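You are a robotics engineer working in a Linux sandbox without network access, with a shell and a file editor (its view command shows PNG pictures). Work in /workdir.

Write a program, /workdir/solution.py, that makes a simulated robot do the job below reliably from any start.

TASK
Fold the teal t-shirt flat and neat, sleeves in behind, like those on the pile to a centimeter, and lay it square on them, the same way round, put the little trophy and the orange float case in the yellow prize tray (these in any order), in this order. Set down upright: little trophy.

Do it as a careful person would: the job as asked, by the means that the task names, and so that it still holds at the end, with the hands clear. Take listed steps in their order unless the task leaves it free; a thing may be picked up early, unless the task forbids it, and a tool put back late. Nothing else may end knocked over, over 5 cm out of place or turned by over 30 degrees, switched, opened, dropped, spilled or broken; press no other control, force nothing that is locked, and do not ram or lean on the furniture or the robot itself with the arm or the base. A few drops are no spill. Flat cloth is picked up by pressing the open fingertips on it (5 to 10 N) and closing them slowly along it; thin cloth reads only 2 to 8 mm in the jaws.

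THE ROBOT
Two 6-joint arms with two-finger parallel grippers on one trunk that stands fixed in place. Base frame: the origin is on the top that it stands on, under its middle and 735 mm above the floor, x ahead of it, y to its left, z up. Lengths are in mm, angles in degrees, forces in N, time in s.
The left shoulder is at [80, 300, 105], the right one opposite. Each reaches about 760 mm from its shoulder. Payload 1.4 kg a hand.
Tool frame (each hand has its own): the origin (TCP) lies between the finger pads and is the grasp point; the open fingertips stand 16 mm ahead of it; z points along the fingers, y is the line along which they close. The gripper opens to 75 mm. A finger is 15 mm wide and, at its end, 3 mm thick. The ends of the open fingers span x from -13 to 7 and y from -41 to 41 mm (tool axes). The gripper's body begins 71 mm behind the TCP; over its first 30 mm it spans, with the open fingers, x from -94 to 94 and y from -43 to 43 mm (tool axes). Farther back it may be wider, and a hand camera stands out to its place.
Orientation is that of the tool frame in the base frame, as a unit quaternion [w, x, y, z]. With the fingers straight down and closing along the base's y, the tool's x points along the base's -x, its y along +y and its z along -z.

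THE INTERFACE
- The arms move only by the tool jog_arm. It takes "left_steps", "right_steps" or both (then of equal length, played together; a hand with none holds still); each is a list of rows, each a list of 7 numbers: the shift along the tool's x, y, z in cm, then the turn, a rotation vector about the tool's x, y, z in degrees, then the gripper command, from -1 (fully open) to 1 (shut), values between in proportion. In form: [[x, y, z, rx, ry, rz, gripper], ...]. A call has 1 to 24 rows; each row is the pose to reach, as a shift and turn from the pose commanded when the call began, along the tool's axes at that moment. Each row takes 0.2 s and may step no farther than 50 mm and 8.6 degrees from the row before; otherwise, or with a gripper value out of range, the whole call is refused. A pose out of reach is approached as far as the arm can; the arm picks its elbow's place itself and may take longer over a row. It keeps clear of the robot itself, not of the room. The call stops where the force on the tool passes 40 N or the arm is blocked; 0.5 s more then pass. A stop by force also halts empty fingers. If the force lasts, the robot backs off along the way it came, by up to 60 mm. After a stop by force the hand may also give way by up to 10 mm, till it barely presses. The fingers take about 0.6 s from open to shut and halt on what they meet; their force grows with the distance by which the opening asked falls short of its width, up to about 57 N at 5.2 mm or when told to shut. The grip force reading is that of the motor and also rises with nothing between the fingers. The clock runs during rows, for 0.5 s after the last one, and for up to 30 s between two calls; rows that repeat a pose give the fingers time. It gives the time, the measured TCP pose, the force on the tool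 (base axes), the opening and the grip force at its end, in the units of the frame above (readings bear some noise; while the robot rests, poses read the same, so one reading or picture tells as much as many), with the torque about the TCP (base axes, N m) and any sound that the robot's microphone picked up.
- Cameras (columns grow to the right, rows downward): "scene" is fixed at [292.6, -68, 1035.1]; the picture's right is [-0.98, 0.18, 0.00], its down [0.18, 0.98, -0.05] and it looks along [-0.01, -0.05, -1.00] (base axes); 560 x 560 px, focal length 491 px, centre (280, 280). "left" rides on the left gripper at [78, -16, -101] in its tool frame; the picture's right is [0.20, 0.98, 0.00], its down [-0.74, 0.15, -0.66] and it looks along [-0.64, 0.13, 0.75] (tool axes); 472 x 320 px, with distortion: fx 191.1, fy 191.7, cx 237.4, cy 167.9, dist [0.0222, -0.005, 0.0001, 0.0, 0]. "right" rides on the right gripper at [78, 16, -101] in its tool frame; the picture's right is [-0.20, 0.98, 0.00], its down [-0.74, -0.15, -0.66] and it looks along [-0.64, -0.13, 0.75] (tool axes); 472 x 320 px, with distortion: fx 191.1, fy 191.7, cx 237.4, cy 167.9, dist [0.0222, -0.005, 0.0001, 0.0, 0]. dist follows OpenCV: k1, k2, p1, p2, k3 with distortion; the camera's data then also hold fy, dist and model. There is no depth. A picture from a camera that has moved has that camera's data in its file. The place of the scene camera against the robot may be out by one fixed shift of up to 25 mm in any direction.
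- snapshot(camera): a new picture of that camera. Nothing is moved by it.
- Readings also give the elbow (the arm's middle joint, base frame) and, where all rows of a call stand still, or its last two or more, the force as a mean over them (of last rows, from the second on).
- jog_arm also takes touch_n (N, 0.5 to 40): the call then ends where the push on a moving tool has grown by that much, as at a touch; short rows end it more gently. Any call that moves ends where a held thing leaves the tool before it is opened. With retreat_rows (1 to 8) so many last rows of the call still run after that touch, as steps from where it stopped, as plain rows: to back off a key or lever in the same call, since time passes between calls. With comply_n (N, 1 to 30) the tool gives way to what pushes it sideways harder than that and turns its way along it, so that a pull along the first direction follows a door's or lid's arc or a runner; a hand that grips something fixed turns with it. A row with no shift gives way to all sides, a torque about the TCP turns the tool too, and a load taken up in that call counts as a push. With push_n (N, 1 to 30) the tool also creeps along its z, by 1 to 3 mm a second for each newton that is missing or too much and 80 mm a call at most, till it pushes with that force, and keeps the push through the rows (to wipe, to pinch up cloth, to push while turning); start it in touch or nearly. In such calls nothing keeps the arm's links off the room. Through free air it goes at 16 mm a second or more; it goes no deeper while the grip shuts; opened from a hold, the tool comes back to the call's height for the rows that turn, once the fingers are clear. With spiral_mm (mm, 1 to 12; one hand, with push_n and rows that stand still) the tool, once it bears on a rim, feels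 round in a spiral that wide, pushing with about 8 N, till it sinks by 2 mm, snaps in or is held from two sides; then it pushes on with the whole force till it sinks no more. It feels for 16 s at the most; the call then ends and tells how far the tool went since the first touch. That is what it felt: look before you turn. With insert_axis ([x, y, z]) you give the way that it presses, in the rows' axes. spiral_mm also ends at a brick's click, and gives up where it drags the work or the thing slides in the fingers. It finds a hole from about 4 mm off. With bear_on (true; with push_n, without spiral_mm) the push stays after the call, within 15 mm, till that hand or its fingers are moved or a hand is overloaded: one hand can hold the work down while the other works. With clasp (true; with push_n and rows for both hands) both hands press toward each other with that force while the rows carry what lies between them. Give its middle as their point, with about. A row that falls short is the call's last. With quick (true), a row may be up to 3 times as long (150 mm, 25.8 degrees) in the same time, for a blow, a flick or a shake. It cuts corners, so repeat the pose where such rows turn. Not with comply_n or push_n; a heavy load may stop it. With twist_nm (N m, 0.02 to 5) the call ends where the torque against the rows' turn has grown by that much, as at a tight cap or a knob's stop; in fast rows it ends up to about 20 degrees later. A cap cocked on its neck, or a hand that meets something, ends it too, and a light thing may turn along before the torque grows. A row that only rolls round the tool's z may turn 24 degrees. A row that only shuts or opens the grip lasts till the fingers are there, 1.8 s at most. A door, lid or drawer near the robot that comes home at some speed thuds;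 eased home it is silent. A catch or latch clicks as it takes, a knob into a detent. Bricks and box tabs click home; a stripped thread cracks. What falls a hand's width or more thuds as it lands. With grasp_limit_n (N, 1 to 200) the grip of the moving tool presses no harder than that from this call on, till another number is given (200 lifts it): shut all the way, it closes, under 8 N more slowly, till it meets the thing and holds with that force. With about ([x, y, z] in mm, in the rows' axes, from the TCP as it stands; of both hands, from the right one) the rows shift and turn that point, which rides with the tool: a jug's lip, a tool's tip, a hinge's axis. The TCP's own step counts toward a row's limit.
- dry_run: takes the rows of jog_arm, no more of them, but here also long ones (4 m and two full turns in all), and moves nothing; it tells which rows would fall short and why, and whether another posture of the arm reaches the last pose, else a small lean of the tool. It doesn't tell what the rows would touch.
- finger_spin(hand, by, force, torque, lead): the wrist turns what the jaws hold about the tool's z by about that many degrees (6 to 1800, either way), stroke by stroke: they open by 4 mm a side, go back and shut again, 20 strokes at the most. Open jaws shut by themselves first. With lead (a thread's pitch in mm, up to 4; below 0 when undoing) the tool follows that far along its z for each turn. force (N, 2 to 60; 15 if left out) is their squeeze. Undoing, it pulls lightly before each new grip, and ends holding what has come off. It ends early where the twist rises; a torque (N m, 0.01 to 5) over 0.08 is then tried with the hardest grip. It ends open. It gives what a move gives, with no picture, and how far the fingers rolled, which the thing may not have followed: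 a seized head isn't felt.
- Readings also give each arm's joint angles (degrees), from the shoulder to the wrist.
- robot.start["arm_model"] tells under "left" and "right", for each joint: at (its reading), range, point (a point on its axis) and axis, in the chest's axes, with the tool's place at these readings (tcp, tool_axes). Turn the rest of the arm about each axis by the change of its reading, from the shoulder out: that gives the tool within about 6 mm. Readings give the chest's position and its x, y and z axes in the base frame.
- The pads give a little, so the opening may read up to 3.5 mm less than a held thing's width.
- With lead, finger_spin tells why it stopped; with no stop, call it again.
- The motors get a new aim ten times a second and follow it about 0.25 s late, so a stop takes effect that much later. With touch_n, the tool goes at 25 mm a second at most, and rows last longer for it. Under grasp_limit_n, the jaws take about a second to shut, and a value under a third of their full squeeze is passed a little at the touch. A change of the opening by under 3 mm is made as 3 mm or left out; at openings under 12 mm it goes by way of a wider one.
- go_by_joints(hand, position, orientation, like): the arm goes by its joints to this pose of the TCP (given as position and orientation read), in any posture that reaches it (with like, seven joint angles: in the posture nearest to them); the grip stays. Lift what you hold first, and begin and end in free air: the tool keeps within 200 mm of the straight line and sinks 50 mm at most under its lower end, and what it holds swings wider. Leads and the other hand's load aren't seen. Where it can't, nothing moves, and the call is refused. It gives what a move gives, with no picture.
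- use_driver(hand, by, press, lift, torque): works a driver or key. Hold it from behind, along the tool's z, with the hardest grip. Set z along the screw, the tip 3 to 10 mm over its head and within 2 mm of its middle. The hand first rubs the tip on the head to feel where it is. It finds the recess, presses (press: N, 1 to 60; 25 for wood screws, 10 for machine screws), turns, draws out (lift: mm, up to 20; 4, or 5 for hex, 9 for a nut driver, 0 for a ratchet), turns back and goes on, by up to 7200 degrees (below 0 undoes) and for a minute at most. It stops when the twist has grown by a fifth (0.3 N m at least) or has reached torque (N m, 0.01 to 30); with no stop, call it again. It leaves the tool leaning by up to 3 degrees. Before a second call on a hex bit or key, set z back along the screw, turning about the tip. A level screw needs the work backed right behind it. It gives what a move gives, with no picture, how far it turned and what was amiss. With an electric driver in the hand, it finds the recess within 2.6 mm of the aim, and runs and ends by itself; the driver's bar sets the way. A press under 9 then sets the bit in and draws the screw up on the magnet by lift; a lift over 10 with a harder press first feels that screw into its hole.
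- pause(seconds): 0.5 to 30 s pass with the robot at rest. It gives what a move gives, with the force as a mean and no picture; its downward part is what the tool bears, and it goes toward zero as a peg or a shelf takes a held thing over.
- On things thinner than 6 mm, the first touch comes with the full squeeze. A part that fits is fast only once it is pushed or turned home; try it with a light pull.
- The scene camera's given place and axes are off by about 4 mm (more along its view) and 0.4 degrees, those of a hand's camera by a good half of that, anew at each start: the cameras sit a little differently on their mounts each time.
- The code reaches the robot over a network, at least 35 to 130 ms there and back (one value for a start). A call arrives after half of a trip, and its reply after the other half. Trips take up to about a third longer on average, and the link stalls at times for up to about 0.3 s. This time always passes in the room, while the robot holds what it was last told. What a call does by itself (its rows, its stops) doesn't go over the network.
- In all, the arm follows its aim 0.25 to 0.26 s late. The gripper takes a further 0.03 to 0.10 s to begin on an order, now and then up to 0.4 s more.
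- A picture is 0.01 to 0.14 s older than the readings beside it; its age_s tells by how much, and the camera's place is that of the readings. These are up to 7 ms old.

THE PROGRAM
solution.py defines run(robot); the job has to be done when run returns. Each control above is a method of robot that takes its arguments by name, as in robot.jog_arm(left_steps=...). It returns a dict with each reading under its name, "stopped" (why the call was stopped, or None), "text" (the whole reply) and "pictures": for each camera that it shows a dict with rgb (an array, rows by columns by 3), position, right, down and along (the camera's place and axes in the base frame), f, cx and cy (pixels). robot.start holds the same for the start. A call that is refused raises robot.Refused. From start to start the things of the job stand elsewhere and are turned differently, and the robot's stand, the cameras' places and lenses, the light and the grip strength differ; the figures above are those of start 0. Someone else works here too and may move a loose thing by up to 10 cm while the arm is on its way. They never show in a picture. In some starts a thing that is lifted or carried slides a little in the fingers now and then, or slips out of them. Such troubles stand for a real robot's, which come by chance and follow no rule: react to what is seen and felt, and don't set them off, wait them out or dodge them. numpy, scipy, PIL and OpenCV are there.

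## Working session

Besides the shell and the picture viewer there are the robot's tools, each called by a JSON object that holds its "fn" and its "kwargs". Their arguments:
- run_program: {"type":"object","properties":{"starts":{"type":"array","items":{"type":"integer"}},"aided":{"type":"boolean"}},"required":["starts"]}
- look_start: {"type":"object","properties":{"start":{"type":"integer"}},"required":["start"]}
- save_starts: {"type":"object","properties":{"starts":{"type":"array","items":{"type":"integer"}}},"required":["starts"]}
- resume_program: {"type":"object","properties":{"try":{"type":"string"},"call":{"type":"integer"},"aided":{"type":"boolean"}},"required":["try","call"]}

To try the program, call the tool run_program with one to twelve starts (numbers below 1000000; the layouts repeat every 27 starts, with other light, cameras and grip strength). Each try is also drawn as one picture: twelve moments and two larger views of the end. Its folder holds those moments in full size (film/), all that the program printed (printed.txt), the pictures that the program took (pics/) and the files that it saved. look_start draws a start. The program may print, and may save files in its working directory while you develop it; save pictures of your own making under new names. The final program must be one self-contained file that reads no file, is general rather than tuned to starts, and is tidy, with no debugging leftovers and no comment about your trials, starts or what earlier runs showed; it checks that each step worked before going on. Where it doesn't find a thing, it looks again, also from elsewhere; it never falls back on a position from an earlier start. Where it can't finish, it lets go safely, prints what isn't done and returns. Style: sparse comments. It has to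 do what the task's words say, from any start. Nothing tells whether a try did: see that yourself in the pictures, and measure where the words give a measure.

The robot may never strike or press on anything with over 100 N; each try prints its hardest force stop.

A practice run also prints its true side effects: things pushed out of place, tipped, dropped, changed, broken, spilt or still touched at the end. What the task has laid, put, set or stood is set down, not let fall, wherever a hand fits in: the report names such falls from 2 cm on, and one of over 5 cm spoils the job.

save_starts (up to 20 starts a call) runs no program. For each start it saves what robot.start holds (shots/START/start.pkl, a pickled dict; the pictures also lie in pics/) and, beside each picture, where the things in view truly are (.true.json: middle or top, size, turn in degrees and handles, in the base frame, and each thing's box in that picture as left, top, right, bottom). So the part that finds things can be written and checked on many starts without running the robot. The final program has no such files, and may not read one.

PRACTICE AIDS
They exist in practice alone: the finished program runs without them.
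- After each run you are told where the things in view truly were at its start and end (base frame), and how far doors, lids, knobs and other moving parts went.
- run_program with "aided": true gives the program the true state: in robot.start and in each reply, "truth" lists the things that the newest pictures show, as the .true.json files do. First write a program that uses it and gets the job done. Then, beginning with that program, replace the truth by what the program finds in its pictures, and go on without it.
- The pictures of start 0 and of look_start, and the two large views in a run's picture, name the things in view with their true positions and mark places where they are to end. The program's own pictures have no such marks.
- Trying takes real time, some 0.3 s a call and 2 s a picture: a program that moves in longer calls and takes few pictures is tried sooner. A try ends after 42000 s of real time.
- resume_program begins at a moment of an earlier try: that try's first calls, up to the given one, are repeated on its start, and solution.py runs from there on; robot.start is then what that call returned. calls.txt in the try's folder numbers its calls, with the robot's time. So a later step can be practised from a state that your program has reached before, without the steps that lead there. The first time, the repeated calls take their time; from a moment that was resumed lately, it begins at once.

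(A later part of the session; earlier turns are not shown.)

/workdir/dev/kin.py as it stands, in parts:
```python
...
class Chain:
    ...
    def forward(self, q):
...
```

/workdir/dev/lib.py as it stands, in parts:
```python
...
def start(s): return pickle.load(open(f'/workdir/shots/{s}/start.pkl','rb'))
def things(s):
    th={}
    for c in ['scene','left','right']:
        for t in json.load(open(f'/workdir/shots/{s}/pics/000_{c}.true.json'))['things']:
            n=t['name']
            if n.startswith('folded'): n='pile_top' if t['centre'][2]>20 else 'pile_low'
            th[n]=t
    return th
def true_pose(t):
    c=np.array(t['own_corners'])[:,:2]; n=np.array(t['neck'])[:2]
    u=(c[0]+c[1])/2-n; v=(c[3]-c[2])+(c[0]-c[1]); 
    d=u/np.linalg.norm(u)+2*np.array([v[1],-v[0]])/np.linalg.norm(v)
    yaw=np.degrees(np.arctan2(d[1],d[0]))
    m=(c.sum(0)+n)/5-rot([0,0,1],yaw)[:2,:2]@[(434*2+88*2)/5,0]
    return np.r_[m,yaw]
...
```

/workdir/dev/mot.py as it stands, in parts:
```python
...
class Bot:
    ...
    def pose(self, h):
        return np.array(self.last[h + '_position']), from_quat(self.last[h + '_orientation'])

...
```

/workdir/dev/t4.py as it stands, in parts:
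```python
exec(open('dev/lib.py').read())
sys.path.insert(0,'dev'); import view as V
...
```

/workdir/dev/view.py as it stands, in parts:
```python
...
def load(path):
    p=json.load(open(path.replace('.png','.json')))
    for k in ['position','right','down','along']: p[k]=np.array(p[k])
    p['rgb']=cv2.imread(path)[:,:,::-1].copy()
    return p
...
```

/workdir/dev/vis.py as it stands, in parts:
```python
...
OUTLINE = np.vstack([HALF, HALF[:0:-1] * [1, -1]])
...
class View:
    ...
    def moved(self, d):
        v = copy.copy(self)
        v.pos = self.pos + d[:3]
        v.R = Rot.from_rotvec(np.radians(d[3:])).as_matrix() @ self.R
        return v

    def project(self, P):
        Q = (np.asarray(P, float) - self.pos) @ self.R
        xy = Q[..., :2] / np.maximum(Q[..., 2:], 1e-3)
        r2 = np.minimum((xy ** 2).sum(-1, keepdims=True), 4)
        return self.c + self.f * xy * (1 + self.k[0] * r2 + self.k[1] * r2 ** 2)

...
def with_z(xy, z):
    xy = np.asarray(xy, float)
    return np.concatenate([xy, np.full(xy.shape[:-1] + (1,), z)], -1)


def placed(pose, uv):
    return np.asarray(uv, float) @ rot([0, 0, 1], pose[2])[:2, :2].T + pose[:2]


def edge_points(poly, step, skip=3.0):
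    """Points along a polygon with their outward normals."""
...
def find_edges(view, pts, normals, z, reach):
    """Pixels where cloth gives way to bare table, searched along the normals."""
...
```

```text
truly, at the end (base frame, mm): teal t-shirt middle [345.0, -10.0, 2.0], its own corners (two of the hem, then the upper outer ends) [[576.0, 157.0, 2.0], [576.0, -176.0, 2.0], [230.0, -262.0, 3.0], [230.0, 242.0, 3.0]], the middle of its top edge [142.0, -10.0, 2.0], 100% lying open; little trophy middle [467.0, -254.0, 26.0], turned 14.0 degrees; derby tray top [292.0, -375.0, 4.0], turned 90.0 degrees; orange float case middle [482.0, -381.0, 11.0], turned 121.0 degrees; sinker tin middle [302.0, 555.0, 8.0], turned 90.0 degrees; flat box left lid wing middle [213.0, 651.0, 2.0], turned to 0.0 degrees (shut 90.0, open 0.0); folded teal t-shirt middle [367.0, 381.0, 31.0], turned 89.0 degrees; flat box left back ear middle [305.0, 641.0, 2.0], turned to 0.0 degrees (shut 90.0, open 0.0); folded teal t-shirt middle [368.0, 379.0, 10.0], turned 86.0 degrees; spoon case middle [392.0, 557.0, 8.0], turned 82.0 degrees; yellow prize tray middle [292.0, -375.0, 14.0], turned 90.0 degrees; flat box left side middle [399.0, 641.0, 2.0], turned to 0.0 degrees (shut 90.0, open 0.0); flat box lid middle [215.0, 755.0, 2.0], turned to -0.0 degrees (shut 90.0, open 0.0); flat box back wall middle [304.0, 755.0, 2.0], turned to -0.0 degrees (shut 90.0, open 0.0); flat box middle [399.0, 755.0, 2.0], turned 90.0 degrees
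truly, parts that move: flat box left side turns from 90 (shut) to 0 (open) degrees: 0 at the start, 0 to 0 on the way, 0 at the end; flat box left front ear turns from 90 (shut) to 0 (open) degrees: -0 at the start, -0 to -0 on the way, -0 at the end; flat box left lid wing turns from 90 (shut) to 0 (open) degrees: 0 at the start, 0 to 0 on the way, 0 at the end; flat box left back ear turns from 90 (shut) to 0 (open) degrees: 0 at the start, 0 to 0 on the way, 0 at the end; flat box lid turns from 90 (shut) to 0 (open) degrees: -0 at the start, -0 to -0 on the way, -0 at the end; flat box back wall turns from 90 (shut) to 0 (open) degrees: -0 at the start, -0 to -0 on the way, -0 at the end; flat box lid flap turns from 90 (shut) to 0 (open) degrees: 0 at the start, 0 to 0 on the way, 0 at the end
 2.4] gap=74.9 gf=0.1 stop=None
go t=75.6 w=152 right cmd=[ 301.6 -160.9  139.2] d=[-0.4  0.8  1. ] dr=[ 0.2 -0.2  0.3] F=[-1.3 -1.4  1.8] gap=74.9 gf=0.0 stop=None
gbj t=76.8 w=154 right cmd=[ 205.5 -207.4  158.3] d=[0.8 0.8 1.4] dr=[ 0.  -0.3  0.1] F=[ 1.5 -1.   1.5] gap=74.9 gf=0.0 stop=None
gbj t=78.3 w=156 right cmd=[ 321.  -126.6  159.9] d=[-2.  -0.5 -0.8] dr=[-0.2  0.1  0.1] F=[0.7 1.7 1.2] gap=74.9 gf=0.0 stop=None
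gbj t=79.7 w=159 right cmd=[ 292.3 -198.9  130.1] d=[-0.5  0.7  0.3] dr=[0.4 0.2 0.1] F=[-5.8 -0.6 -3.9] gap=74.9 gf=0.0 stop=None
gbj t=80.7 w=160 right cmd=[386.6  19.7  88.5] d=[-0.3 -1.1 -0.7] dr=[-0.3 -0.2  0.1] F=[-1.3 -1.7  1. ] gap=74.9 gf=0.1 stop=None
go t=81.5 w=162 right cmd=[391.9  38.5  67.4] d=[-3.2 -1.4 -1.7] dr=[-0.1  0.2  0.1] F=[-1.8 -1.6  0.1] gap=74.9 gf=0.1 stop=None
gbj t=82.6 w=163 right cmd=[256.2 -21.2 112.6] d=[ 0.6 -0.2  0.8] dr=[-0.1  0.3 -0.3] F=[5.2 4.  2. ] gap=74.9 gf=0.0 stop=None
gbj t=83.8 w=165 right cmd=[328.  -69.5 100.3] d=[-1.9 -0.6 -1.2] dr=[-0.4  0.5  0.3] F=[-6.6 -1.4 -4.3] gap=74.9 gf=0.1 stop=None
gbj t=85.7 w=167 right cmd=[ 180. -480.  220.] d=[ 2.2 -1.9  0.9] dr=[-0.2 -0.3  0.5] F=[ 1.2 -0.6  0.9] gap=74.9 gf=0.1 stop=None
gbj t=87.4 w=169 right cmd=[ 300. -180.   80.] d=[1.1 0.5 0.5] dr=[ 0.3 -0.7 -0.3] F=[-0.8 -2.3  0.6] gap=74.9 gf=0.1 stop=None
go t=88.6 w=171 right cmd=[ 300. -180.   80.] d=[0.4 0.1 0.1] dr=[ 0.1 -0.2 -0.1] F=[-0.6 -1.2 -0.8] gap=0.0 gf=43.8 stop=None
 t=90.9 w=173 right cmd=[300.  60.  80.] d=[  2.7 -93.7  -1.5] dr=[11.8  4.7 19.2] F=[ 1.3 -0.7 -0.3] gap=0.0 gf=43.6 stop=None
t: 90.9
left_position: [180.7, 481.6, 220.3]
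left_orientation: [0.23, -0.448, 0.855, 0.122]
left_ft_force: [-0.1, 1.5, 0.8]
left_moment: [0.04, -0.04, 0.02]
left_finger_gap: 74.9
left_gripper_force: 0.0
left_joint angles: [-56.6, -25.4, 0.0, 104.1, 71.1, 89.4, -1.2]
left_elbow: [9.1, 222.0, 344.0]
right_position: [302.7, -33.7, 78.5]
right_orientation: [0.031, 0.0, 0.988, -0.152]
right_ft_force: [1.3, -0.7, -0.3]
right_moment: [0.08, 0.03, 0.04]
right_finger_gap: 0.0
right_gripper_force: 43.6
right_joint angles: [48.9, 37.9, 0.0, 66.1, 87.1, 104.1, 50.4]
right_elbow: [180.0, -163.2, 313.0]
right hand out of reach, approached as far as the arm can: row 9 (row 9: joint 4 at its end (1 is at the shoulder); short by 7.0 mm and 2.0 degrees)
right joints allow a turn about the tool's z of: [60.0, -10.0]
chest position: [0.0, -0.0, 104.9]
chest axes: [[1.0, 0.0, 0.0], [0.0, 1.0, 0.0], [0.0, 0.0, 1.0]]

start 7: the program ran to its end; ended at 94 s after 135 calls; force stops 0; side effects: none; picture: runs/006_start7/film.png
truly, at the start (base frame, mm): teal t-shirt middle [406.0, -60.0, 2.0], its own corners (two of the hem, then the upper outer ends) [[637.0, 107.0, 2.0], [637.0, -226.0, 2.0], [291.0, -312.0, 3.0], [291.0, 192.0, 3.0]], the middle of its top edge [203.0, -60.0, 2.0], 100% lying open; little trophy middle [521.0, -291.0, 26.0], turned 59.0 degrees; derby tray top [376.0, -390.0, 4.0], turned 80.0 degrees; orange float case middle [518.0, -419.0, 11.0], turned 113.0 degrees; folded teal t-shirt middle [482.0, 328.0, 31.0], turned 68.0 degrees; folded teal t-shirt middle [484.0, 319.0, 10.0], turned 65.0 degrees; sinker tin middle [352.0, 505.0, 8.0], turned 90.0 degrees; spoon case middle [442.0, 507.0, 8.0], turned 82.0 degrees; jig case middle [532.0, 510.0, 8.0], turned 96.0 degrees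; yellow prize tray middle [376.0, -390.0, 14.0], turned 80.0 degrees; flat box left back ear middle [355.0, 591.0, 2.0], turned to 0.0 degrees (shut 90.0, open 0.0); flat box left side middle [449.0, 591.0, 2.0], turned to 0.0 degrees (shut 90.0, open 0.0); flat box left front ear middle [545.0, 591.0, 2.0], turned to -0.0 degrees (shut 90.0, open 0.0); flat box middle [449.0, 705.0, 2.0], turned 90.0 degrees; flat box front wall middle [543.0, 705.0, 2.0], turned to -0.0 degrees (shut 90.0, open 0.0)
truly, at the end (base frame, mm): teal t-shirt middle [406.0, -60.0, 2.0], its own corners (two of the hem, then the upper outer ends) [[637.0, 107.0, 2.0], [637.0, -226.0, 2.0], [291.0, -312.0, 3.0], [291.0, 192.0, 3.0]], the middle of its top edge [203.0, -60.0, 2.0], 100% lying open; little trophy middle [521.0, -291.0, 26.0], turned 59.0 degrees; derby tray top [376.0, -390.0, 4.0], turned 80.0 degrees; orange float case middle [518.0, -419.0, 11.0], turned 113.0 degrees; yellow prize tray middle [376.0, -390.0, 14.0], turned 80.0 degrees; folded teal t-shirt middle [482.0, 328.0, 31.0], turned 68.0 degrees; folded teal t-shirt middle [484.0, 319.0, 10.0], turned 65.0 degrees
truly, parts that move: flat box left back ear turns from 90 (shut) to 0 (open) degrees: 0 at the start, 0 to 0 on the way, 0 at the end; flat box left side turns from 90 (shut) to 0 (open) degrees: 0 at the start, 0 to 0 on the way, 0 at the end; flat box left front ear turns from 90 (shut) to 0 (open) degrees: -0 at the start, -0 to -0 on the way, -0 at the end; flat box front wall turns from 90 (shut) to 0 (open) degrees: -0 at the start, -0 to -0 on the way, -0 at the end; flat box back wall turns from 90 (shut) to 0 (open) degrees: -0 at the start, -0 to -0 on the way, -0 at the end; flat box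 lid flap turns from 90 (shut) to 0 (open) degrees: 0 at the start, 0 to 0 on the way, 0 at the end; flat box lid turns from 90 (shut) to 0 (open) degrees: -0 at the start, -0 to -0 on the way, -0 at the end; flat box left lid wing turns from 90 (shut) to 0 (open) degrees: 0 at the start, 0 to 0 on the way, 0 at the end
9] gap=75.0 gf=0.1 stop=None
go t=77.3 w=157 right cmd=[ 464.9 -106.6  191.4] d=[-0.2 -0.1  0.7] dr=[ 0.6 -0.2 -0.2] F=[-9.5 -5.2 -6. ] gap=75.0 gf=0.0 stop=None
gbj t=78.8 w=160 right cmd=[237.1 -62.1 161. ] d=[ 0.1 -0.1  0.4] dr=[0.2 0.4 0.3] F=[3.5 1.7 3.6] gap=75.0 gf=0.0 stop=None
gbj t=80.0 w=163 right cmd=[ 170.  -192.2  118.3] d=[-0.1  0.7  0.7] dr=[ 0.   0.2 -0.3] F=[-0.3  1.2  1.8] gap=75.0 gf=0.2 stop=None
gbj t=81.1 w=165 right cmd=[257.3 -74.7  85.3] d=[ 1.5 -0.3  3. ] dr=[ 0.1 -0.2 -0.2] F=[-1.5 -3.4 -0.3] gap=75.0 gf=0.2 stop=None
gbj t=82.7 w=167 right cmd=[233.5  47.9  85.5] d=[ 0.4 -0.2  1.6] dr=[ 0.4 -0.5  0.1] F=[-5.8 -7.1 -3. ] gap=75.0 gf=0.0 stop=None
go t=83.6 w=169 right cmd=[237.1  56.1  81.7] d=[0.1 0.6 1.5] dr=[ 0.4 -0.  -0.3] F=[-3.1 -6.  -2.6] gap=75.0 gf=0.0 stop=None
gbj t=85.0 w=171 right cmd=[ 215.9 -181.1   91.7] d=[-0.5 -0.9  0.6] dr=[-0.6  0.8 -0.1] F=[4.5 0.9 0.7] gap=75.0 gf=0.0 stop=None
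gbj t=86.5 w=173 right cmd=[ 204.9 -109.5  151.5] d=[ 0.1  0.4 -2.7] dr=[-0.1  0.3  0.1] F=[-0.5 -3.2 -3.7] gap=75.0 gf=0.0 stop=None
gbj t=88.8 w=176 right cmd=[ 180. -480.  220.] d=[ 0.9 -1.2 -1.3] dr=[ 0.  -0.1  0. ] F=[2.5 2.2 0.7] gap=75.0 gf=0.0 stop=None
gbj t=90.6 w=178 right cmd=[ 300. -180.   80.] d=[-0.1  0.6  1.4] dr=[ 0.4 -0.1 -0.4] F=[-3.3 -2.2 -1. ] gap=75.0 gf=0.1 stop=None
go t=91.8 w=179 right cmd=[ 300. -180.   80.] d=[0.  0.1 0.5] dr=[ 0.2 -0.2 -0.1] F=[-0.4 -0.4  0.6] gap=0.0 gf=41.4 stop=None
 t=94.1 w=181 right cmd=[300.  60.  80.] d=[  0.2 -94.2   0.1] dr=[11.5  4.8 19.4] F=[-4.3 -3.9  0.6] gap=0.0 gf=41.4 stop=None
t: 94.1
left_position: [180.2, 481.5, 220.0]
left_orientation: [0.229, -0.445, 0.857, 0.12]
left_ft_force: [0.4, -0.3, 0.6]
left_moment: [0.04, 0.01, 0.03]
left_finger_gap: 75.0
left_gripper_force: 0.0
left_joint angles: [-56.8, -25.3, 0.0, 104.2, 71.2, 89.1, -1.6]
left_elbow: [9.0, 222.1, 344.0]
right_position: [300.2, -34.2, 80.1]
right_orientation: [0.031, -0.002, 0.988, -0.154]
right_ft_force: [-4.3, -3.9, 0.6]
right_moment: [0.01, 0.07, -0.06]
right_finger_gap: 0.0
right_gripper_force: 41.4
right_joint angles: [49.2, 37.6, 0.0, 66.4, 87.4, 104.2, 50.3]
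right_elbow: [178.0, -163.1, 314.0]
right hand out of reach, approached as far as the arm can: row 9 (row 9: joint 4 at its end (1 is at the shoulder); short by 8.0 mm and 2.0 degrees)
right joints allow a turn about the tool's z of: [60.0, -10.0]
chest position: [-0.0, 0.1, 105.2]
chest axes: [[1.0, 0.0, 0.0], [0.0, 1.0, 0.0], [0.0, 0.0, 1.0]]

start 14: the program ran to its end; ended at 100 s after 135 calls; force stops 0; side effects: none; picture: runs/006_start14/film.png
truly, at the start (base frame, mm): teal t-shirt middle [382.0, -64.0, 2.0], its own corners (two of the hem, then the upper outer ends) [[615.0, 101.0, 2.0], [612.0, -232.0, 2.0], [265.0, -315.0, 3.0], [269.0, 189.0, 3.0]], the middle of its top edge [179.0, -62.0, 2.0], 100% lying open; little trophy middle [369.0, -313.0, 26.0], turned -45.0 degrees; derby tray top [239.0, -419.0, 4.0], turned 85.0 degrees; orange float case middle [508.0, -315.0, 11.0], turned -89.0 degrees; folded teal t-shirt middle [345.0, 338.0, 31.0], turned 94.0 degrees; folded teal t-shirt middle [344.0, 333.0, 10.0], turned 92.0 degrees; yellow prize tray middle [239.0, -419.0, 14.0], turned 85.0 degrees; spoon case middle [392.0, 507.0, 8.0], turned 82.0 degrees; sinker tin middle [302.0, 505.0, 8.0], turned 90.0 degrees; jig case middle [482.0, 510.0, 8.0], turned 96.0 degrees; flat box left side middle [399.0, 591.0, 2.0], turned to 0.0 degrees (shut 90.0, open 0.0); flat box left front ear middle [495.0, 591.0, 2.0], turned to -0.0 degrees (shut 90.0, open 0.0); flat box middle [399.0, 705.0, 2.0], turned 90.0 degrees; flat box front wall middle [493.0, 705.0, 2.0], turned to -0.0 degrees (shut 90.0, open 0.0); flat box wall top middle [519.0, 705.0, 2.0], turned to -0.0 degrees (shut 90.0, open 0.0); flat box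 inner wall middle [544.0, 705.0, 2.0], turned to 0.0 degrees (shut 90.0, open 0.0)
truly, at the end (base frame, mm): teal t-shirt middle [382.0, -64.0, 2.0], its own corners (two of the hem, then the upper outer ends) [[615.0, 101.0, 2.0], [612.0, -232.0, 2.0], [265.0, -315.0, 3.0], [269.0, 189.0, 3.0]], the middle of its top edge [179.0, -62.0, 2.0], 100% lying open; little trophy middle [369.0, -313.0, 26.0], turned -45.0 degrees; derby tray top [239.0, -419.0, 4.0], turned 85.0 degrees; orange float case middle [508.0, -315.0, 11.0], turned -89.0 degrees; sinker tin middle [302.0, 505.0, 8.0], turned 90.0 degrees; folded teal t-shirt middle [345.0, 338.0, 31.0], turned 94.0 degrees; folded teal t-shirt middle [344.0, 333.0, 10.0], turned 92.0 degrees; box leaflet middle [3.0, 705.0, 133.0], turned 90.0 degrees; yellow prize tray middle [239.0, -419.0, 14.0], turned 85.0 degrees
truly, parts that move: flat box left side turns from 90 (shut) to 0 (open) degrees: 0 at the start, 0 to 0 on the way, 0 at the end; flat box left front ear turns from 90 (shut) to 0 (open) degrees: -0 at the start, -0 to -0 on the way, -0 at the end; flat box front wall turns from 90 (shut) to 0 (open) degrees: -0 at the start, -0 to -0 on the way, -0 at the end; flat box wall top turns from 90 (shut) to 0 (open) degrees: -0 at the start, -0 to -0 on the way, -0 at the end; flat box inner wall turns from 90 (shut) to 0 (open) degrees: 0 at the start, 0 to 0 on the way, 0 at the end; flat box left back ear turns from 90 (shut) to 0 (open) degrees: 0 at the start, 0 to 0 on the way, 0 at the end; flat box left lid wing turns from 90 (shut) to 0 (open) degrees: 0 at the start, 0 to 0 on the way, 0 at the end; flat box lid turns from 90 (shut) to 0 (open) degrees: -0 at the start, -0 to -0 on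 the way, -0 at the end
0.8 -2.2  0.7] gap=75.0 gf=0.1 stop=None
go t=81.8 w=159 right cmd=[267.3 -72.7  74. ] d=[1.3 0.9 1.7] dr=[0.3 0.1 0.1] F=[4.8 2.6 3.3] gap=75.0 gf=0.0 stop=None
gbj t=83.2 w=161 right cmd=[171.6   9.7 104. ] d=[0.  1.  1.3] dr=[ 0.6  0.4 -0. ] F=[ 1.2  1.9 -2.7] gap=75.0 gf=0.1 stop=None
gbj t=85.0 w=164 right cmd=[389.4  58.2  86.3] d=[ 1.7 -0.9 -2.4] dr=[-0.1 -0.1  0.3] F=[-0.8 -1.  -1.5] gap=75.0 gf=0.0 stop=None
gbj t=86.3 w=167 right cmd=[310.3 -70.5 195.5] d=[-1.2 -1.6  4.4] dr=[ 0.7 -0.2 -0.3] F=[1.6 2.7 3.1] gap=75.0 gf=0.1 stop=None
gbj t=87.7 w=169 right cmd=[ 450.8 -263.1  153.9] d=[ 2.3 -0.3  1.3] dr=[ 0.1 -1.  -0.1] F=[-4.8  0.1 -2.1] gap=75.0 gf=0.1 stop=None
go t=88.7 w=171 right cmd=[ 444.7 -278.4  144.1] d=[ 1.7 -0.2  2.4] dr=[-0.2 -0.6 -0. ] F=[7.9 2.6 4.1] gap=75.0 gf=0.0 stop=None
gbj t=90.2 w=173 right cmd=[292.7   3.6 123.2] d=[ 0.3  1.7 -2.5] dr=[-0.2  0.3  0. ] F=[6.5 9.1 2.7] gap=75.0 gf=0.1 stop=None
gbj t=92.0 w=175 right cmd=[385.1  69.2 107. ] d=[-0.8  0.1  0.7] dr=[-0.1 -0.5  0.5] F=[3.5 2.7 1.5] gap=75.0 gf=0.0 stop=None
gbj t=94.0 w=178 right cmd=[ 180. -480.  220.] d=[ 1.8 -2.5  3.4] dr=[-0.8 -0.6  0.6] F=[ 1.6 -2.   3.2] gap=75.0 gf=0.0 stop=None
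gbj t=95.7 w=180 right cmd=[ 300. -180.   80.] d=[1.  0.9 0.7] dr=[ 0.3 -0.6 -1. ] F=[-4.5 -2.5 -1.9] gap=75.0 gf=0.1 stop=None
go t=97.3 w=181 right cmd=[ 300. -180.   80.] d=[ 0.7  0.  -0.2] dr=[ 0.  -0.1 -0.1] F=[-0.6 -1.6 -1.1] gap=0.0 gf=39.1 stop=None
 t=99.8 w=183 right cmd=[300.  60.  80.] d=[  8.1 -83.6  -3.9] dr=[13.8  2.3 20. ] F=[-1.1 -2.6 -2.3] gap=0.0 gf=38.5 stop=None
t: 99.8
left_position: [180.8, 480.8, 220.3]
left_orientation: [0.229, -0.447, 0.857, 0.121]
left_ft_force: [0.3, -0.1, -0.4]
left_moment: [0.02, -0.02, 0.02]
left_finger_gap: 75.0
left_gripper_force: 0.1
left_joint angles: [-56.5, -25.4, 0.0, 104.1, 71.2, 89.4, -1.3]
left_elbow: [9.0, 221.8, 344.1]
right_position: [308.1, -23.6, 76.1]
right_orientation: [0.049, -0.001, 0.99, -0.131]
right_ft_force: [-1.1, -2.6, -2.3]
right_moment: [0.38, -0.26, 0.07]
right_finger_gap: 0.0
right_gripper_force: 38.5
right_joint angles: [49.3, 37.4, 0.0, 66.6, 83.9, 104.0, 50.1]
right_elbow: [178.2, -163.1, 315.0]
right hand out of reach, approached as far as the arm can: row 9 (row 9: joint 4 at its end (1 is at the shoulder); short by 9.0 mm and 2.0 degrees)
right joints allow a turn about the tool's z of: [60.0, -10.0]
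chest position: [-0.0, 0.0, 104.9]
chest axes: [[1.0, 0.0, 0.0], [0.0, 1.0, 0.0], [0.0, 0.0, 1.0]]

start 16: the program ran to its end; ended at 93 s after 136 calls; force stops 0; side effects: none; picture: runs/006_start16/film.png
truly, at the start (base frame, mm): teal t-shirt middle [356.0, -60.0, 2.0], its own corners (two of the hem, then the upper outer ends) [[587.0, 107.0, 2.0], [587.0, -226.0, 2.0], [241.0, -312.0, 3.0], [241.0, 192.0, 3.0]], the middle of its top edge [153.0, -60.0, 2.0], 100% lying open; little trophy middle [422.0, -282.0, 26.0], turned 106.0 degrees; derby tray top [270.0, -409.0, 4.0], turned 95.0 degrees; orange float case middle [503.0, -276.0, 11.0], turned 30.0 degrees; folded teal t-shirt middle [287.0, 323.0, 31.0], turned 89.0 degrees; folded teal t-shirt middle [289.0, 322.0, 10.0], turned 86.0 degrees; yellow prize tray middle [270.0, -409.0, 14.0], turned 95.0 degrees; spoon case middle [392.0, 507.0, 8.0], turned 82.0 degrees; sinker tin middle [302.0, 505.0, 8.0], turned 90.0 degrees; jig case middle [482.0, 510.0, 8.0], turned 96.0 degrees; flat box left side middle [399.0, 591.0, 2.0], turned to 0.0 degrees (shut 90.0, open 0.0); flat box left front ear middle [495.0, 591.0, 2.0], turned to -0.0 degrees (shut 90.0, open 0.0); flat box middle [399.0, 705.0, 2.0], turned 90.0 degrees; flat box front wall middle [493.0, 705.0, 2.0], turned to -0.0 degrees (shut 90.0, open 0.0); flat box wall top middle [519.0, 705.0, 2.0], turned to -0.0 degrees (shut 90.0, open 0.0); flat box inner wall middle [544.0, 705.0, 2.0], turned to 0.0 degrees (shut 90.0, open 0.0)
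truly, at the end (base frame, mm): teal t-shirt middle [356.0, -60.0, 2.0], its own corners (two of the hem, then the upper outer ends) [[587.0, 107.0, 2.0], [587.0, -226.0, 2.0], [241.0, -312.0, 3.0], [241.0, 192.0, 3.0]], the middle of its top edge [153.0, -60.0, 2.0], 100% lying open; little trophy middle [422.0, -282.0, 26.0], turned 106.0 degrees; derby tray top [270.0, -409.0, 4.0], turned 95.0 degrees; orange float case middle [503.0, -276.0, 11.0], turned 30.0 degrees; folded teal t-shirt middle [287.0, 323.0, 31.0], turned 89.0 degrees; folded teal t-shirt middle [289.0, 322.0, 10.0], turned 86.0 degrees; yellow prize tray middle [270.0, -409.0, 14.0], turned 95.0 degrees
truly, parts that move: flat box left side turns from 90 (shut) to 0 (open) degrees: 0 at the start, 0 to 0 on the way, 0 at the end; flat box left front ear turns from 90 (shut) to 0 (open) degrees: -0 at the start, -0 to -0 on the way, -0 at the end; flat box front wall turns from 90 (shut) to 0 (open) degrees: -0 at the start, -0 to -0 on the way, -0 at the end; flat box wall top turns from 90 (shut) to 0 (open) degrees: -0 at the start, -0 to -0 on the way, -0 at the end; flat box inner wall turns from 90 (shut) to 0 (open) degrees: 0 at the start, 0 to 0 on the way, 0 at the end; flat box left lid wing turns from 90 (shut) to 0 (open) degrees: 0 at the start, 0 to 0 on the way, 0 at the end; flat box lid flap turns from 90 (shut) to 0 (open) degrees: 0 at the start, 0 to 0 on the way, 0 at the end; flat box lid turns from 90 (shut) to 0 (open) degrees: -0 at the start, -0 to -0 on the way, -0 at the end
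75.1 gf=0.0 stop=None
go t=77.3 w=154 right cmd=[ 283.2 -140.2  154.8] d=[ 0.3 -0.7 -2.5] dr=[ 0.4 -0.2  0. ] F=[-0.9  0.4 -4. ] gap=75.1 gf=0.0 stop=None
gbj t=78.7 w=156 right cmd=[ 321.9 -149.8   89.1] d=[ 0.5 -0.1  1.5] dr=[-0.  -0.3  0.3] F=[-0.6 -0.9  1.6] gap=75.1 gf=0.1 stop=None
gbj t=80.0 w=158 right cmd=[283.  -35.6 129.8] d=[-0.8  0.4  0.5] dr=[ 0.5  0.  -0.3] F=[-4.6 -4.8 -4.1] gap=75.1 gf=0.1 stop=None
gbj t=81.5 w=160 right cmd=[171.6  13.7 104. ] d=[ 0.1 -0.  -1.3] dr=[-0.3  0.1 -0.4] F=[ 0.6  4.1 -0.3] gap=75.1 gf=0.0 stop=None
gbj t=83.2 w=163 right cmd=[389.4  62.2  86.3] d=[ 0.7 -0.5 -0.8] dr=[ 0.2 -0.3  0.1] F=[-5.2 -9.2 -3.6] gap=75.1 gf=0.1 stop=None
go t=84.0 w=164 right cmd=[385.7  69.   74. ] d=[ 0.9 -1.   4. ] dr=[ 0.3 -0.5  0.2] F=[3.3 4.9 2. ] gap=75.1 gf=0.1 stop=None
gbj t=85.2 w=166 right cmd=[310.3 -66.5 195.5] d=[-1.  -1.1  1.4] dr=[ 0.3  0.1 -0.4] F=[2.5 2.9 3.1] gap=75.1 gf=0.0 stop=None
gbj t=86.5 w=168 right cmd=[ 450.8 -259.1  153.9] d=[ 1.7 -1.   0.6] dr=[ 0.3 -0.7 -0.5] F=[-9.4 -1.9 -4. ] gap=75.1 gf=0.0 stop=None
gbj t=88.1 w=170 right cmd=[ 180. -480.  220.] d=[-1.  -0.3 -0.7] dr=[-0.   0.3 -0.1] F=[ 0.7 -2.7  3.8] gap=75.1 gf=0.1 stop=None
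gbj t=89.8 w=171 right cmd=[ 300. -180.   80.] d=[1.4 2.  1.7] dr=[ 0.8 -0.6 -0.6] F=[-1.4 -1.   0.6] gap=75.1 gf=0.0 stop=None
go t=91.0 w=172 right cmd=[ 300. -180.   80.] d=[ 0.4  0.7 -0.3] dr=[ 0.2  0.2 -0.4] F=[-1.3 -0.8 -0.8] gap=0.0 gf=36.6 stop=None
 t=93.3 w=175 right cmd=[300.  60.  80.] d=[  2.2 -91.8  -2.5] dr=[12.   4.1 19.2] F=[-7.3 -7.7 -2.4] gap=0.0 gf=36.5 stop=None
t: 93.3
left_position: [180.3, 482.2, 220.5]
left_orientation: [0.229, -0.449, 0.855, 0.122]
left_ft_force: [1.5, 0.2, -0.8]
left_moment: [0.05, 0.0, 0.06]
left_finger_gap: 75.1
left_gripper_force: 0.1
left_joint angles: [-56.7, -25.3, 0.0, 104.0, 71.2, 89.5, -1.1]
left_elbow: [9.0, 221.9, 344.0]
right_position: [302.2, -31.8, 77.5]
right_orientation: [0.035, 0.002, 0.988, -0.149]
right_ft_force: [-7.3, -7.7, -2.4]
right_moment: [0.21, -0.07, -0.01]
right_finger_gap: 0.0
right_gripper_force: 36.5
right_joint angles: [49.1, 37.7, 0.0, 66.6, 86.4, 104.2, 50.7]
right_elbow: [178.9, -162.9, 314.0]
right hand out of reach, approached as far as the arm can: row 9 (row 9: joint 4 at its end (1 is at the shoulder); short by 7.0 mm and 2.0 degrees)
right joints allow a turn about the tool's z of: [60.0, -10.0]
chest position: [-0.1, 0.1, 105.1]
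chest axes: [[1.0, 0.0, 0.0], [0.0, 1.0, 0.0], [0.0, 0.0, 1.0]]
```

```bash
cd /workdir; cat > dev/t5.py <<'E'
exec(open('dev/lib.py').read())
pts,normals=edge_points(OUTLINE,7)
out={}
for s in [9,21,3,22,24,7,14,16]:
    st=start(s); pose=true_pose(things(s)['teal t-shirt'])
    P=placed(pose,pts); N=placed(np.r_[0,0,pose[2]],normals)
    data=pickle.load(open(f'runs/006_start{s}/cal.pkl','rb'))
    for h in ['left','right']:
        L=[]
        for hh,r,pic in data:
            if hh!=h: continue
            v=View(pic); x=np.zeros(6)
            for reach in (30,25,15,8,5):
                vv=v.moved(x)
                found,ok=find_edges(vv,P,N,2,reach)
                ok&=vv.project(with_z(P,2))[:,1]<235
                def mis(x):
                    vv=v.moved(x)
                    a=vv.project(with_z(P[ok],2)); t=vv.project(with_z(P[ok]+N[ok][:,::-1]*[1,-1],2))-a
                    t/=np.linalg.norm(t,axis=1)[:,None]
                    d=found[ok]-a
                    return np.r_[d[:,0]*t[:,1]-d[:,1]*t[:,0],x[:3]/20,x[3:]/5]
                res=least_squares(mis,x,loss='cauchy',f_scale=reach/5); x=res.x
            good=np.abs(mis(x)[:-6])<1
            J=res.jac[:-6][good]
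            L.append(dict(r=r,pos=v.pos,R=v.R,x=x,H=J.T@J,n=good.sum(),med=np.median(abs(mis(x)))))
        out[s,h]=L
        print(s,h,[l['n'] for l in L])
pickle.dump(out,open('dev/pnp.pkl','wb'))
E
python3 dev/t5.py | tail -2
cat > dev/t6.py <<'E'
exec(open('dev/lib.py').read())
out=pickle.load(open('dev/pnp.pkl','rb'))
def grav(ch,q):
    p,R,pts,ax=ch.forward(q)
    coms=[(pts[1]+pts[2])/2,(pts[2]+pts[3])/2,pts[4],pts[5],p-R[:,2]*95-R[:,0]*35]; m=[1.47,0.98,0.47,0.4,0.7]
    first=[0,0,1,2,3,4]
    return np.array([sum(np.cross(c-pts[j],[0,0,-9.81*mm])@ax[j]/1000 for c,mm in list(zip(coms,m))[first[j]:]) for j in range(6)])
np.set_printoptions(precision=2)
for (s,h),L in out.items():
    st=start(s); ch=Chain(st['arm_model'][h],np.array(st['chest position']))
    prev=None
    for l in L:
        l['q']=np.array(l['r'][h+'_joint angles'])[ch.USED]
        l['tau']=grav(ch,l['q']); l['dir']=np.tanh((l['q']-prev)/2) if prev is not None else np.zeros(6); prev=l['q']
        l['p'],l['Rt'],l['pts'],l['ax']=ch.forward(l['q'])
    L=[l for l in L if l['n']>50]
    def design(l,mode):
        J=np.vstack([np.cross(l['ax'],l['pos']-l['pts']).T*np.pi/180,l['ax'].T])
        M=np.zeros((6,6)); M[:3,:3]=l['Rt']; M[3:,3:]=l['Rt']
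        A=[J,M]; sd=[[3]*6,[2,2,2,.25,.25,.25]]
        if 'g' in mode: A.append(J*l['tau']); sd.append([0.01,.2,.2,.5,.5,1])
        if 'b' in mode: A.append(J*np.tanh(l['tau']/0.1)); sd.append([.01,.01,.01,1,1,1])
        if 'd' in mode: A.append(J*l['dir']); sd.append([1]*6)
        if 'k' in mode:
            B=np.zeros((6,6)); B[:3,:3]=np.eye(3); B[3:,3:]=np.eye(3); B[:3,3:]=np.cross(np.eye(3),l['pos']-l['pts'][0]).T*np.pi/180
            A.append(B); sd.append([3,3,3,.5,.5,.5])
        return np.hstack(A),np.concatenate(sd)
    for mode in ['','g','gb','gd','gbd','gbdk']:
        H=0;b=0
        for l in L:
            A,sd=design(l,mode)
            C=np.linalg.inv(l['H']+1e-6*np.eye(6))*0.5+np.diag([.5,.5,.5,.1,.1,.1])**2
            W=np.linalg.inv(C); H=H+A.T@W@A; b=b+A.T@W@l['x']; l['C']=C
        z=np.linalg.solve(H+np.diag(1/sd**2),b)
        e=[];
        for l in L:
            if np.sqrt(np.trace(l['C'][:3,:3]))>3.5: continue
            r=l['x']-design(l,mode)[0]@z
            tip=r[:3]+np.cross(np.radians(r[3:]),l['p']-l['pos'])
            e.append(np.r_[tip,l['Rt'].T@r[3:]])
        e=np.array(e)
        if s in (9,21,14) : print(s,h,mode.ljust(5),len(e),np.sqrt((e**2).mean(0)),z[:6],z[12:] if mode=='gbd' else '')
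E
python3 dev/t6.py
```

```text
16 left [np.int64(84), np.int64(24), np.int64(37), np.int64(72), np.int64(69), np.int64(31), np.int64(53), np.int64(38), np.int64(50), np.int64(47), np.int64(29), np.int64(70), np.int64(0), np.int64(12), np.int64(17), np.int64(0), np.int64(36), np.int64(34), np.int64(19), np.int64(22), np.int64(49), np.int64(34), np.int64(60), np.int64(100), np.int64(86), np.int64(34), np.int64(73), np.int64(74), np.int64(41), np.int64(14), np.int64(88), np.int64(57)]
16 right [np.int64(90), np.int64(38), np.int64(50), np.int64(107), np.int64(110), np.int64(81), np.int64(45), np.int64(49), np.int64(74), np.int64(83), np.int64(88), np.int64(42), np.int64(20), np.int64(31), np.int64(54), np.int64(87), np.int64(1), np.int64(47), np.int64(36), np.int64(40), np.int64(46), np.int64(30), np.int64(44), np.int64(22), np.int64(66), np.int64(19), np.int64(90), np.int64(9), np.int64(39), np.int64(33), np.int64(40), np.int64(112)]
9 left       15 [2.61 1.41 1.15 0.73 0.56 0.42] [-0.78  0.86 -0.47  1.23 -0.28 -0.45] 
9 left g     15 [2.59 1.45 1.22 0.74 0.54 0.42] [-0.77  0.59 -1.43  1.22 -0.27 -0.44] 
9 left gb    15 [2.49 1.48 1.2  0.73 0.54 0.42] [-0.76  0.66 -1.56 -1.75 -0.26 -0.44] 
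9 left gd    15 [2.47 1.28 1.16 0.74 0.53 0.46] [-0.75  0.63 -1.1   1.09 -0.26 -0.44] 
9 left gbd   15 [2.38 1.32 1.15 0.73 0.54 0.45] [-0.74  0.67 -1.26 -1.78 -0.26 -0.44] [ 0.    0.02  0.16 -0.01  0.6   0.03  0.    0.   -0.    2.98 -0.21 -0.06 -0.11 -0.06 -0.06 -0.03 -0.04 -0.04]
9 left gbdk  15 [2.2  1.34 1.63 0.67 0.5  0.36] [-0.44  0.55 -0.07 -0.51 -0.72 -0.07] 
9 right       10 [2.69 2.06 1.19 0.5  0.4  0.37] [ 0.56 -0.38  1.46 -2.08  0.59  3.38] 
9 right g     10 [1.52 2.3  0.94 0.33 0.35 0.2 ] [ 0.66 -2.09  0.62 -1.91  0.71  3.44] 
9 right gb    10 [1.45 2.33 0.9  0.33 0.34 0.16] [ 0.67 -2.15  0.59 -1.04  0.8   3.46] 
9 right gd    10 [1.56 2.26 0.91 0.34 0.33 0.2 ] [ 0.67 -1.95  0.62 -1.89  0.75  3.47] 
9 right gbd   10 [1.51 2.26 0.89 0.35 0.34 0.19] [ 0.68 -2.05  0.51 -0.95  0.81  3.47] [ 0.    0.12  0.18  0.18 -0.09  0.02  0.   -0.    0.   -0.9   0.38  0.15  0.02  0.01 -0.01  0.01 -0.02 -0.12]
9 right gbdk  10 [1.12 1.16 0.94 0.3  0.23 0.14] [ 0.13  0.5   0.21 -1.32  0.67  2.96] 
21 left       5 [3.37 1.37 1.07 0.4  0.92 0.19] [ 0.91  0.7   0.04  0.02  2.12 -1.81] 
21 left g     5 [3.1  1.36 0.79 0.37 0.85 0.18] [ 0.95 -0.32 -0.21 -0.11  2.19 -1.75] 
21 left gb    5 [3.09 1.33 0.75 0.36 0.83 0.17] [ 0.96 -0.24 -0.17 -0.82  2.21 -1.75] 
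21 left gd    5 [3.02 1.39 0.75 0.36 0.84 0.17] [ 0.97 -0.49 -0.31 -0.31  2.19 -1.72] 
21 left gbd   5 [3.06 1.38 0.73 0.35 0.83 0.17] [ 0.98 -0.44 -0.27 -0.82  2.19 -1.73] [ 0.    0.12  0.14  0.03  0.37  0.03  0.   -0.   -0.    0.5  -0.22  0.13 -0.13 -0.04  0.04  0.02 -0.13 -0.03]
21 left gbdk  5 [2.14 1.16 1.07 0.17 0.97 0.19] [ 0.47  0.51  1.1  -0.91  1.51 -2.11] 
21 right       16 [1.31 1.12 2.49 0.47 0.47 0.33] [0.01 0.33 0.53 0.24 1.22 2.54] 
21 right g     16 [1.1  1.21 2.5  0.32 0.44 0.3 ] [-0.08 -0.82 -0.29  0.16  1.12  2.45] 
21 right gb    16 [1.1  1.21 2.48 0.32 0.45 0.3 ] [-0.1  -0.92 -0.37  0.52  1.12  2.44] 
21 right gd    16 [1.06 1.29 2.38 0.31 0.46 0.31] [-0.08 -0.81 -0.1   0.03  1.11  2.45] 
21 right gbd   16 [1.05 1.29 2.36 0.31 0.46 0.31] [-0.09 -0.9  -0.17  0.26  1.1   2.44] [ 0.    0.1   0.16  0.62 -0.34 -0.03  0.   -0.   -0.   -0.28  0.08 -0.44  0.03 -0.08 -0.07  0.02 -0.02 -0.04]
21 right gbdk  16 [0.8  1.08 1.71 0.23 0.41 0.3 ] [ 0.25  0.29  0.51 -0.33  0.66  2.91] 
14 left       8 [0.69 1.04 0.96 0.1  0.33 0.23] [-0.12  0.24  1.21 -1.32 -1.17 -3.75] 
14 left g     8 [0.68 1.04 0.72 0.1  0.35 0.21] [-0.16  0.01  3.17 -1.5  -1.21 -3.77] 
14 left gb    8 [0.66 0.92 0.64 0.1  0.32 0.17] [-0.17 -0.31  2.78 -2.58 -1.21 -3.74] 
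14 left gd    8 [0.65 1.   0.8  0.12 0.29 0.22] [ 0.04 -0.3   1.98 -1.56 -0.95 -3.64] 
14 left gbd   8 [0.6  0.91 0.75 0.13 0.29 0.18] [ 0.02 -0.61  1.74 -1.9  -0.97 -3.62] [ 0.    0.07 -0.06  0.43 -0.09 -0.11  0.   -0.    0.    0.36  0.08 -0.99 -0.06 -0.21  0.03  0.09 -0.15 -0.12]
14 left gbdk  8 [1.02 0.71 0.45 0.12 0.23 0.14] [-0.33  0.98  0.78 -1.42 -1.54 -3.85] 
14 right       6 [5.13 5.75 4.6  0.83 1.25 0.42] [-0.65  2.35 -4.22  6.32  0.71 -3.8 ] 
14 right g     6 [4.03 6.22 3.83 0.73 1.27 0.47] [-0.76  3.96 -0.69  5.94  0.64 -3.95] 
14 right gb    6 [3.91 5.6  3.39 0.6  1.25 0.47] [-0.44  4.17 -1.64  6.45  1.02 -3.75] 
14 right gd    6 [3.53 3.47 3.51 0.77 1.1  0.73] [-0.74  3.89 -1.68  6.07  0.72 -4.02] 
14 right gbd   6 [3.71 3.14 2.88 0.64 1.08 0.79] [-0.48  4.33 -1.77  5.96  1.06 -3.85] [ 0.   -0.27 -0.54  2.9  -1.83  0.3   0.    0.   -0.   -0.7   0.29  2.96 -0.64  0.24  0.18 -0.04  0.31  0.24]
14 right gbdk  6 [1.05 2.05 1.5  0.48 0.79 0.3 ] [-0.25  1.15  1.67  3.77 -0.28 -3.34] 
```

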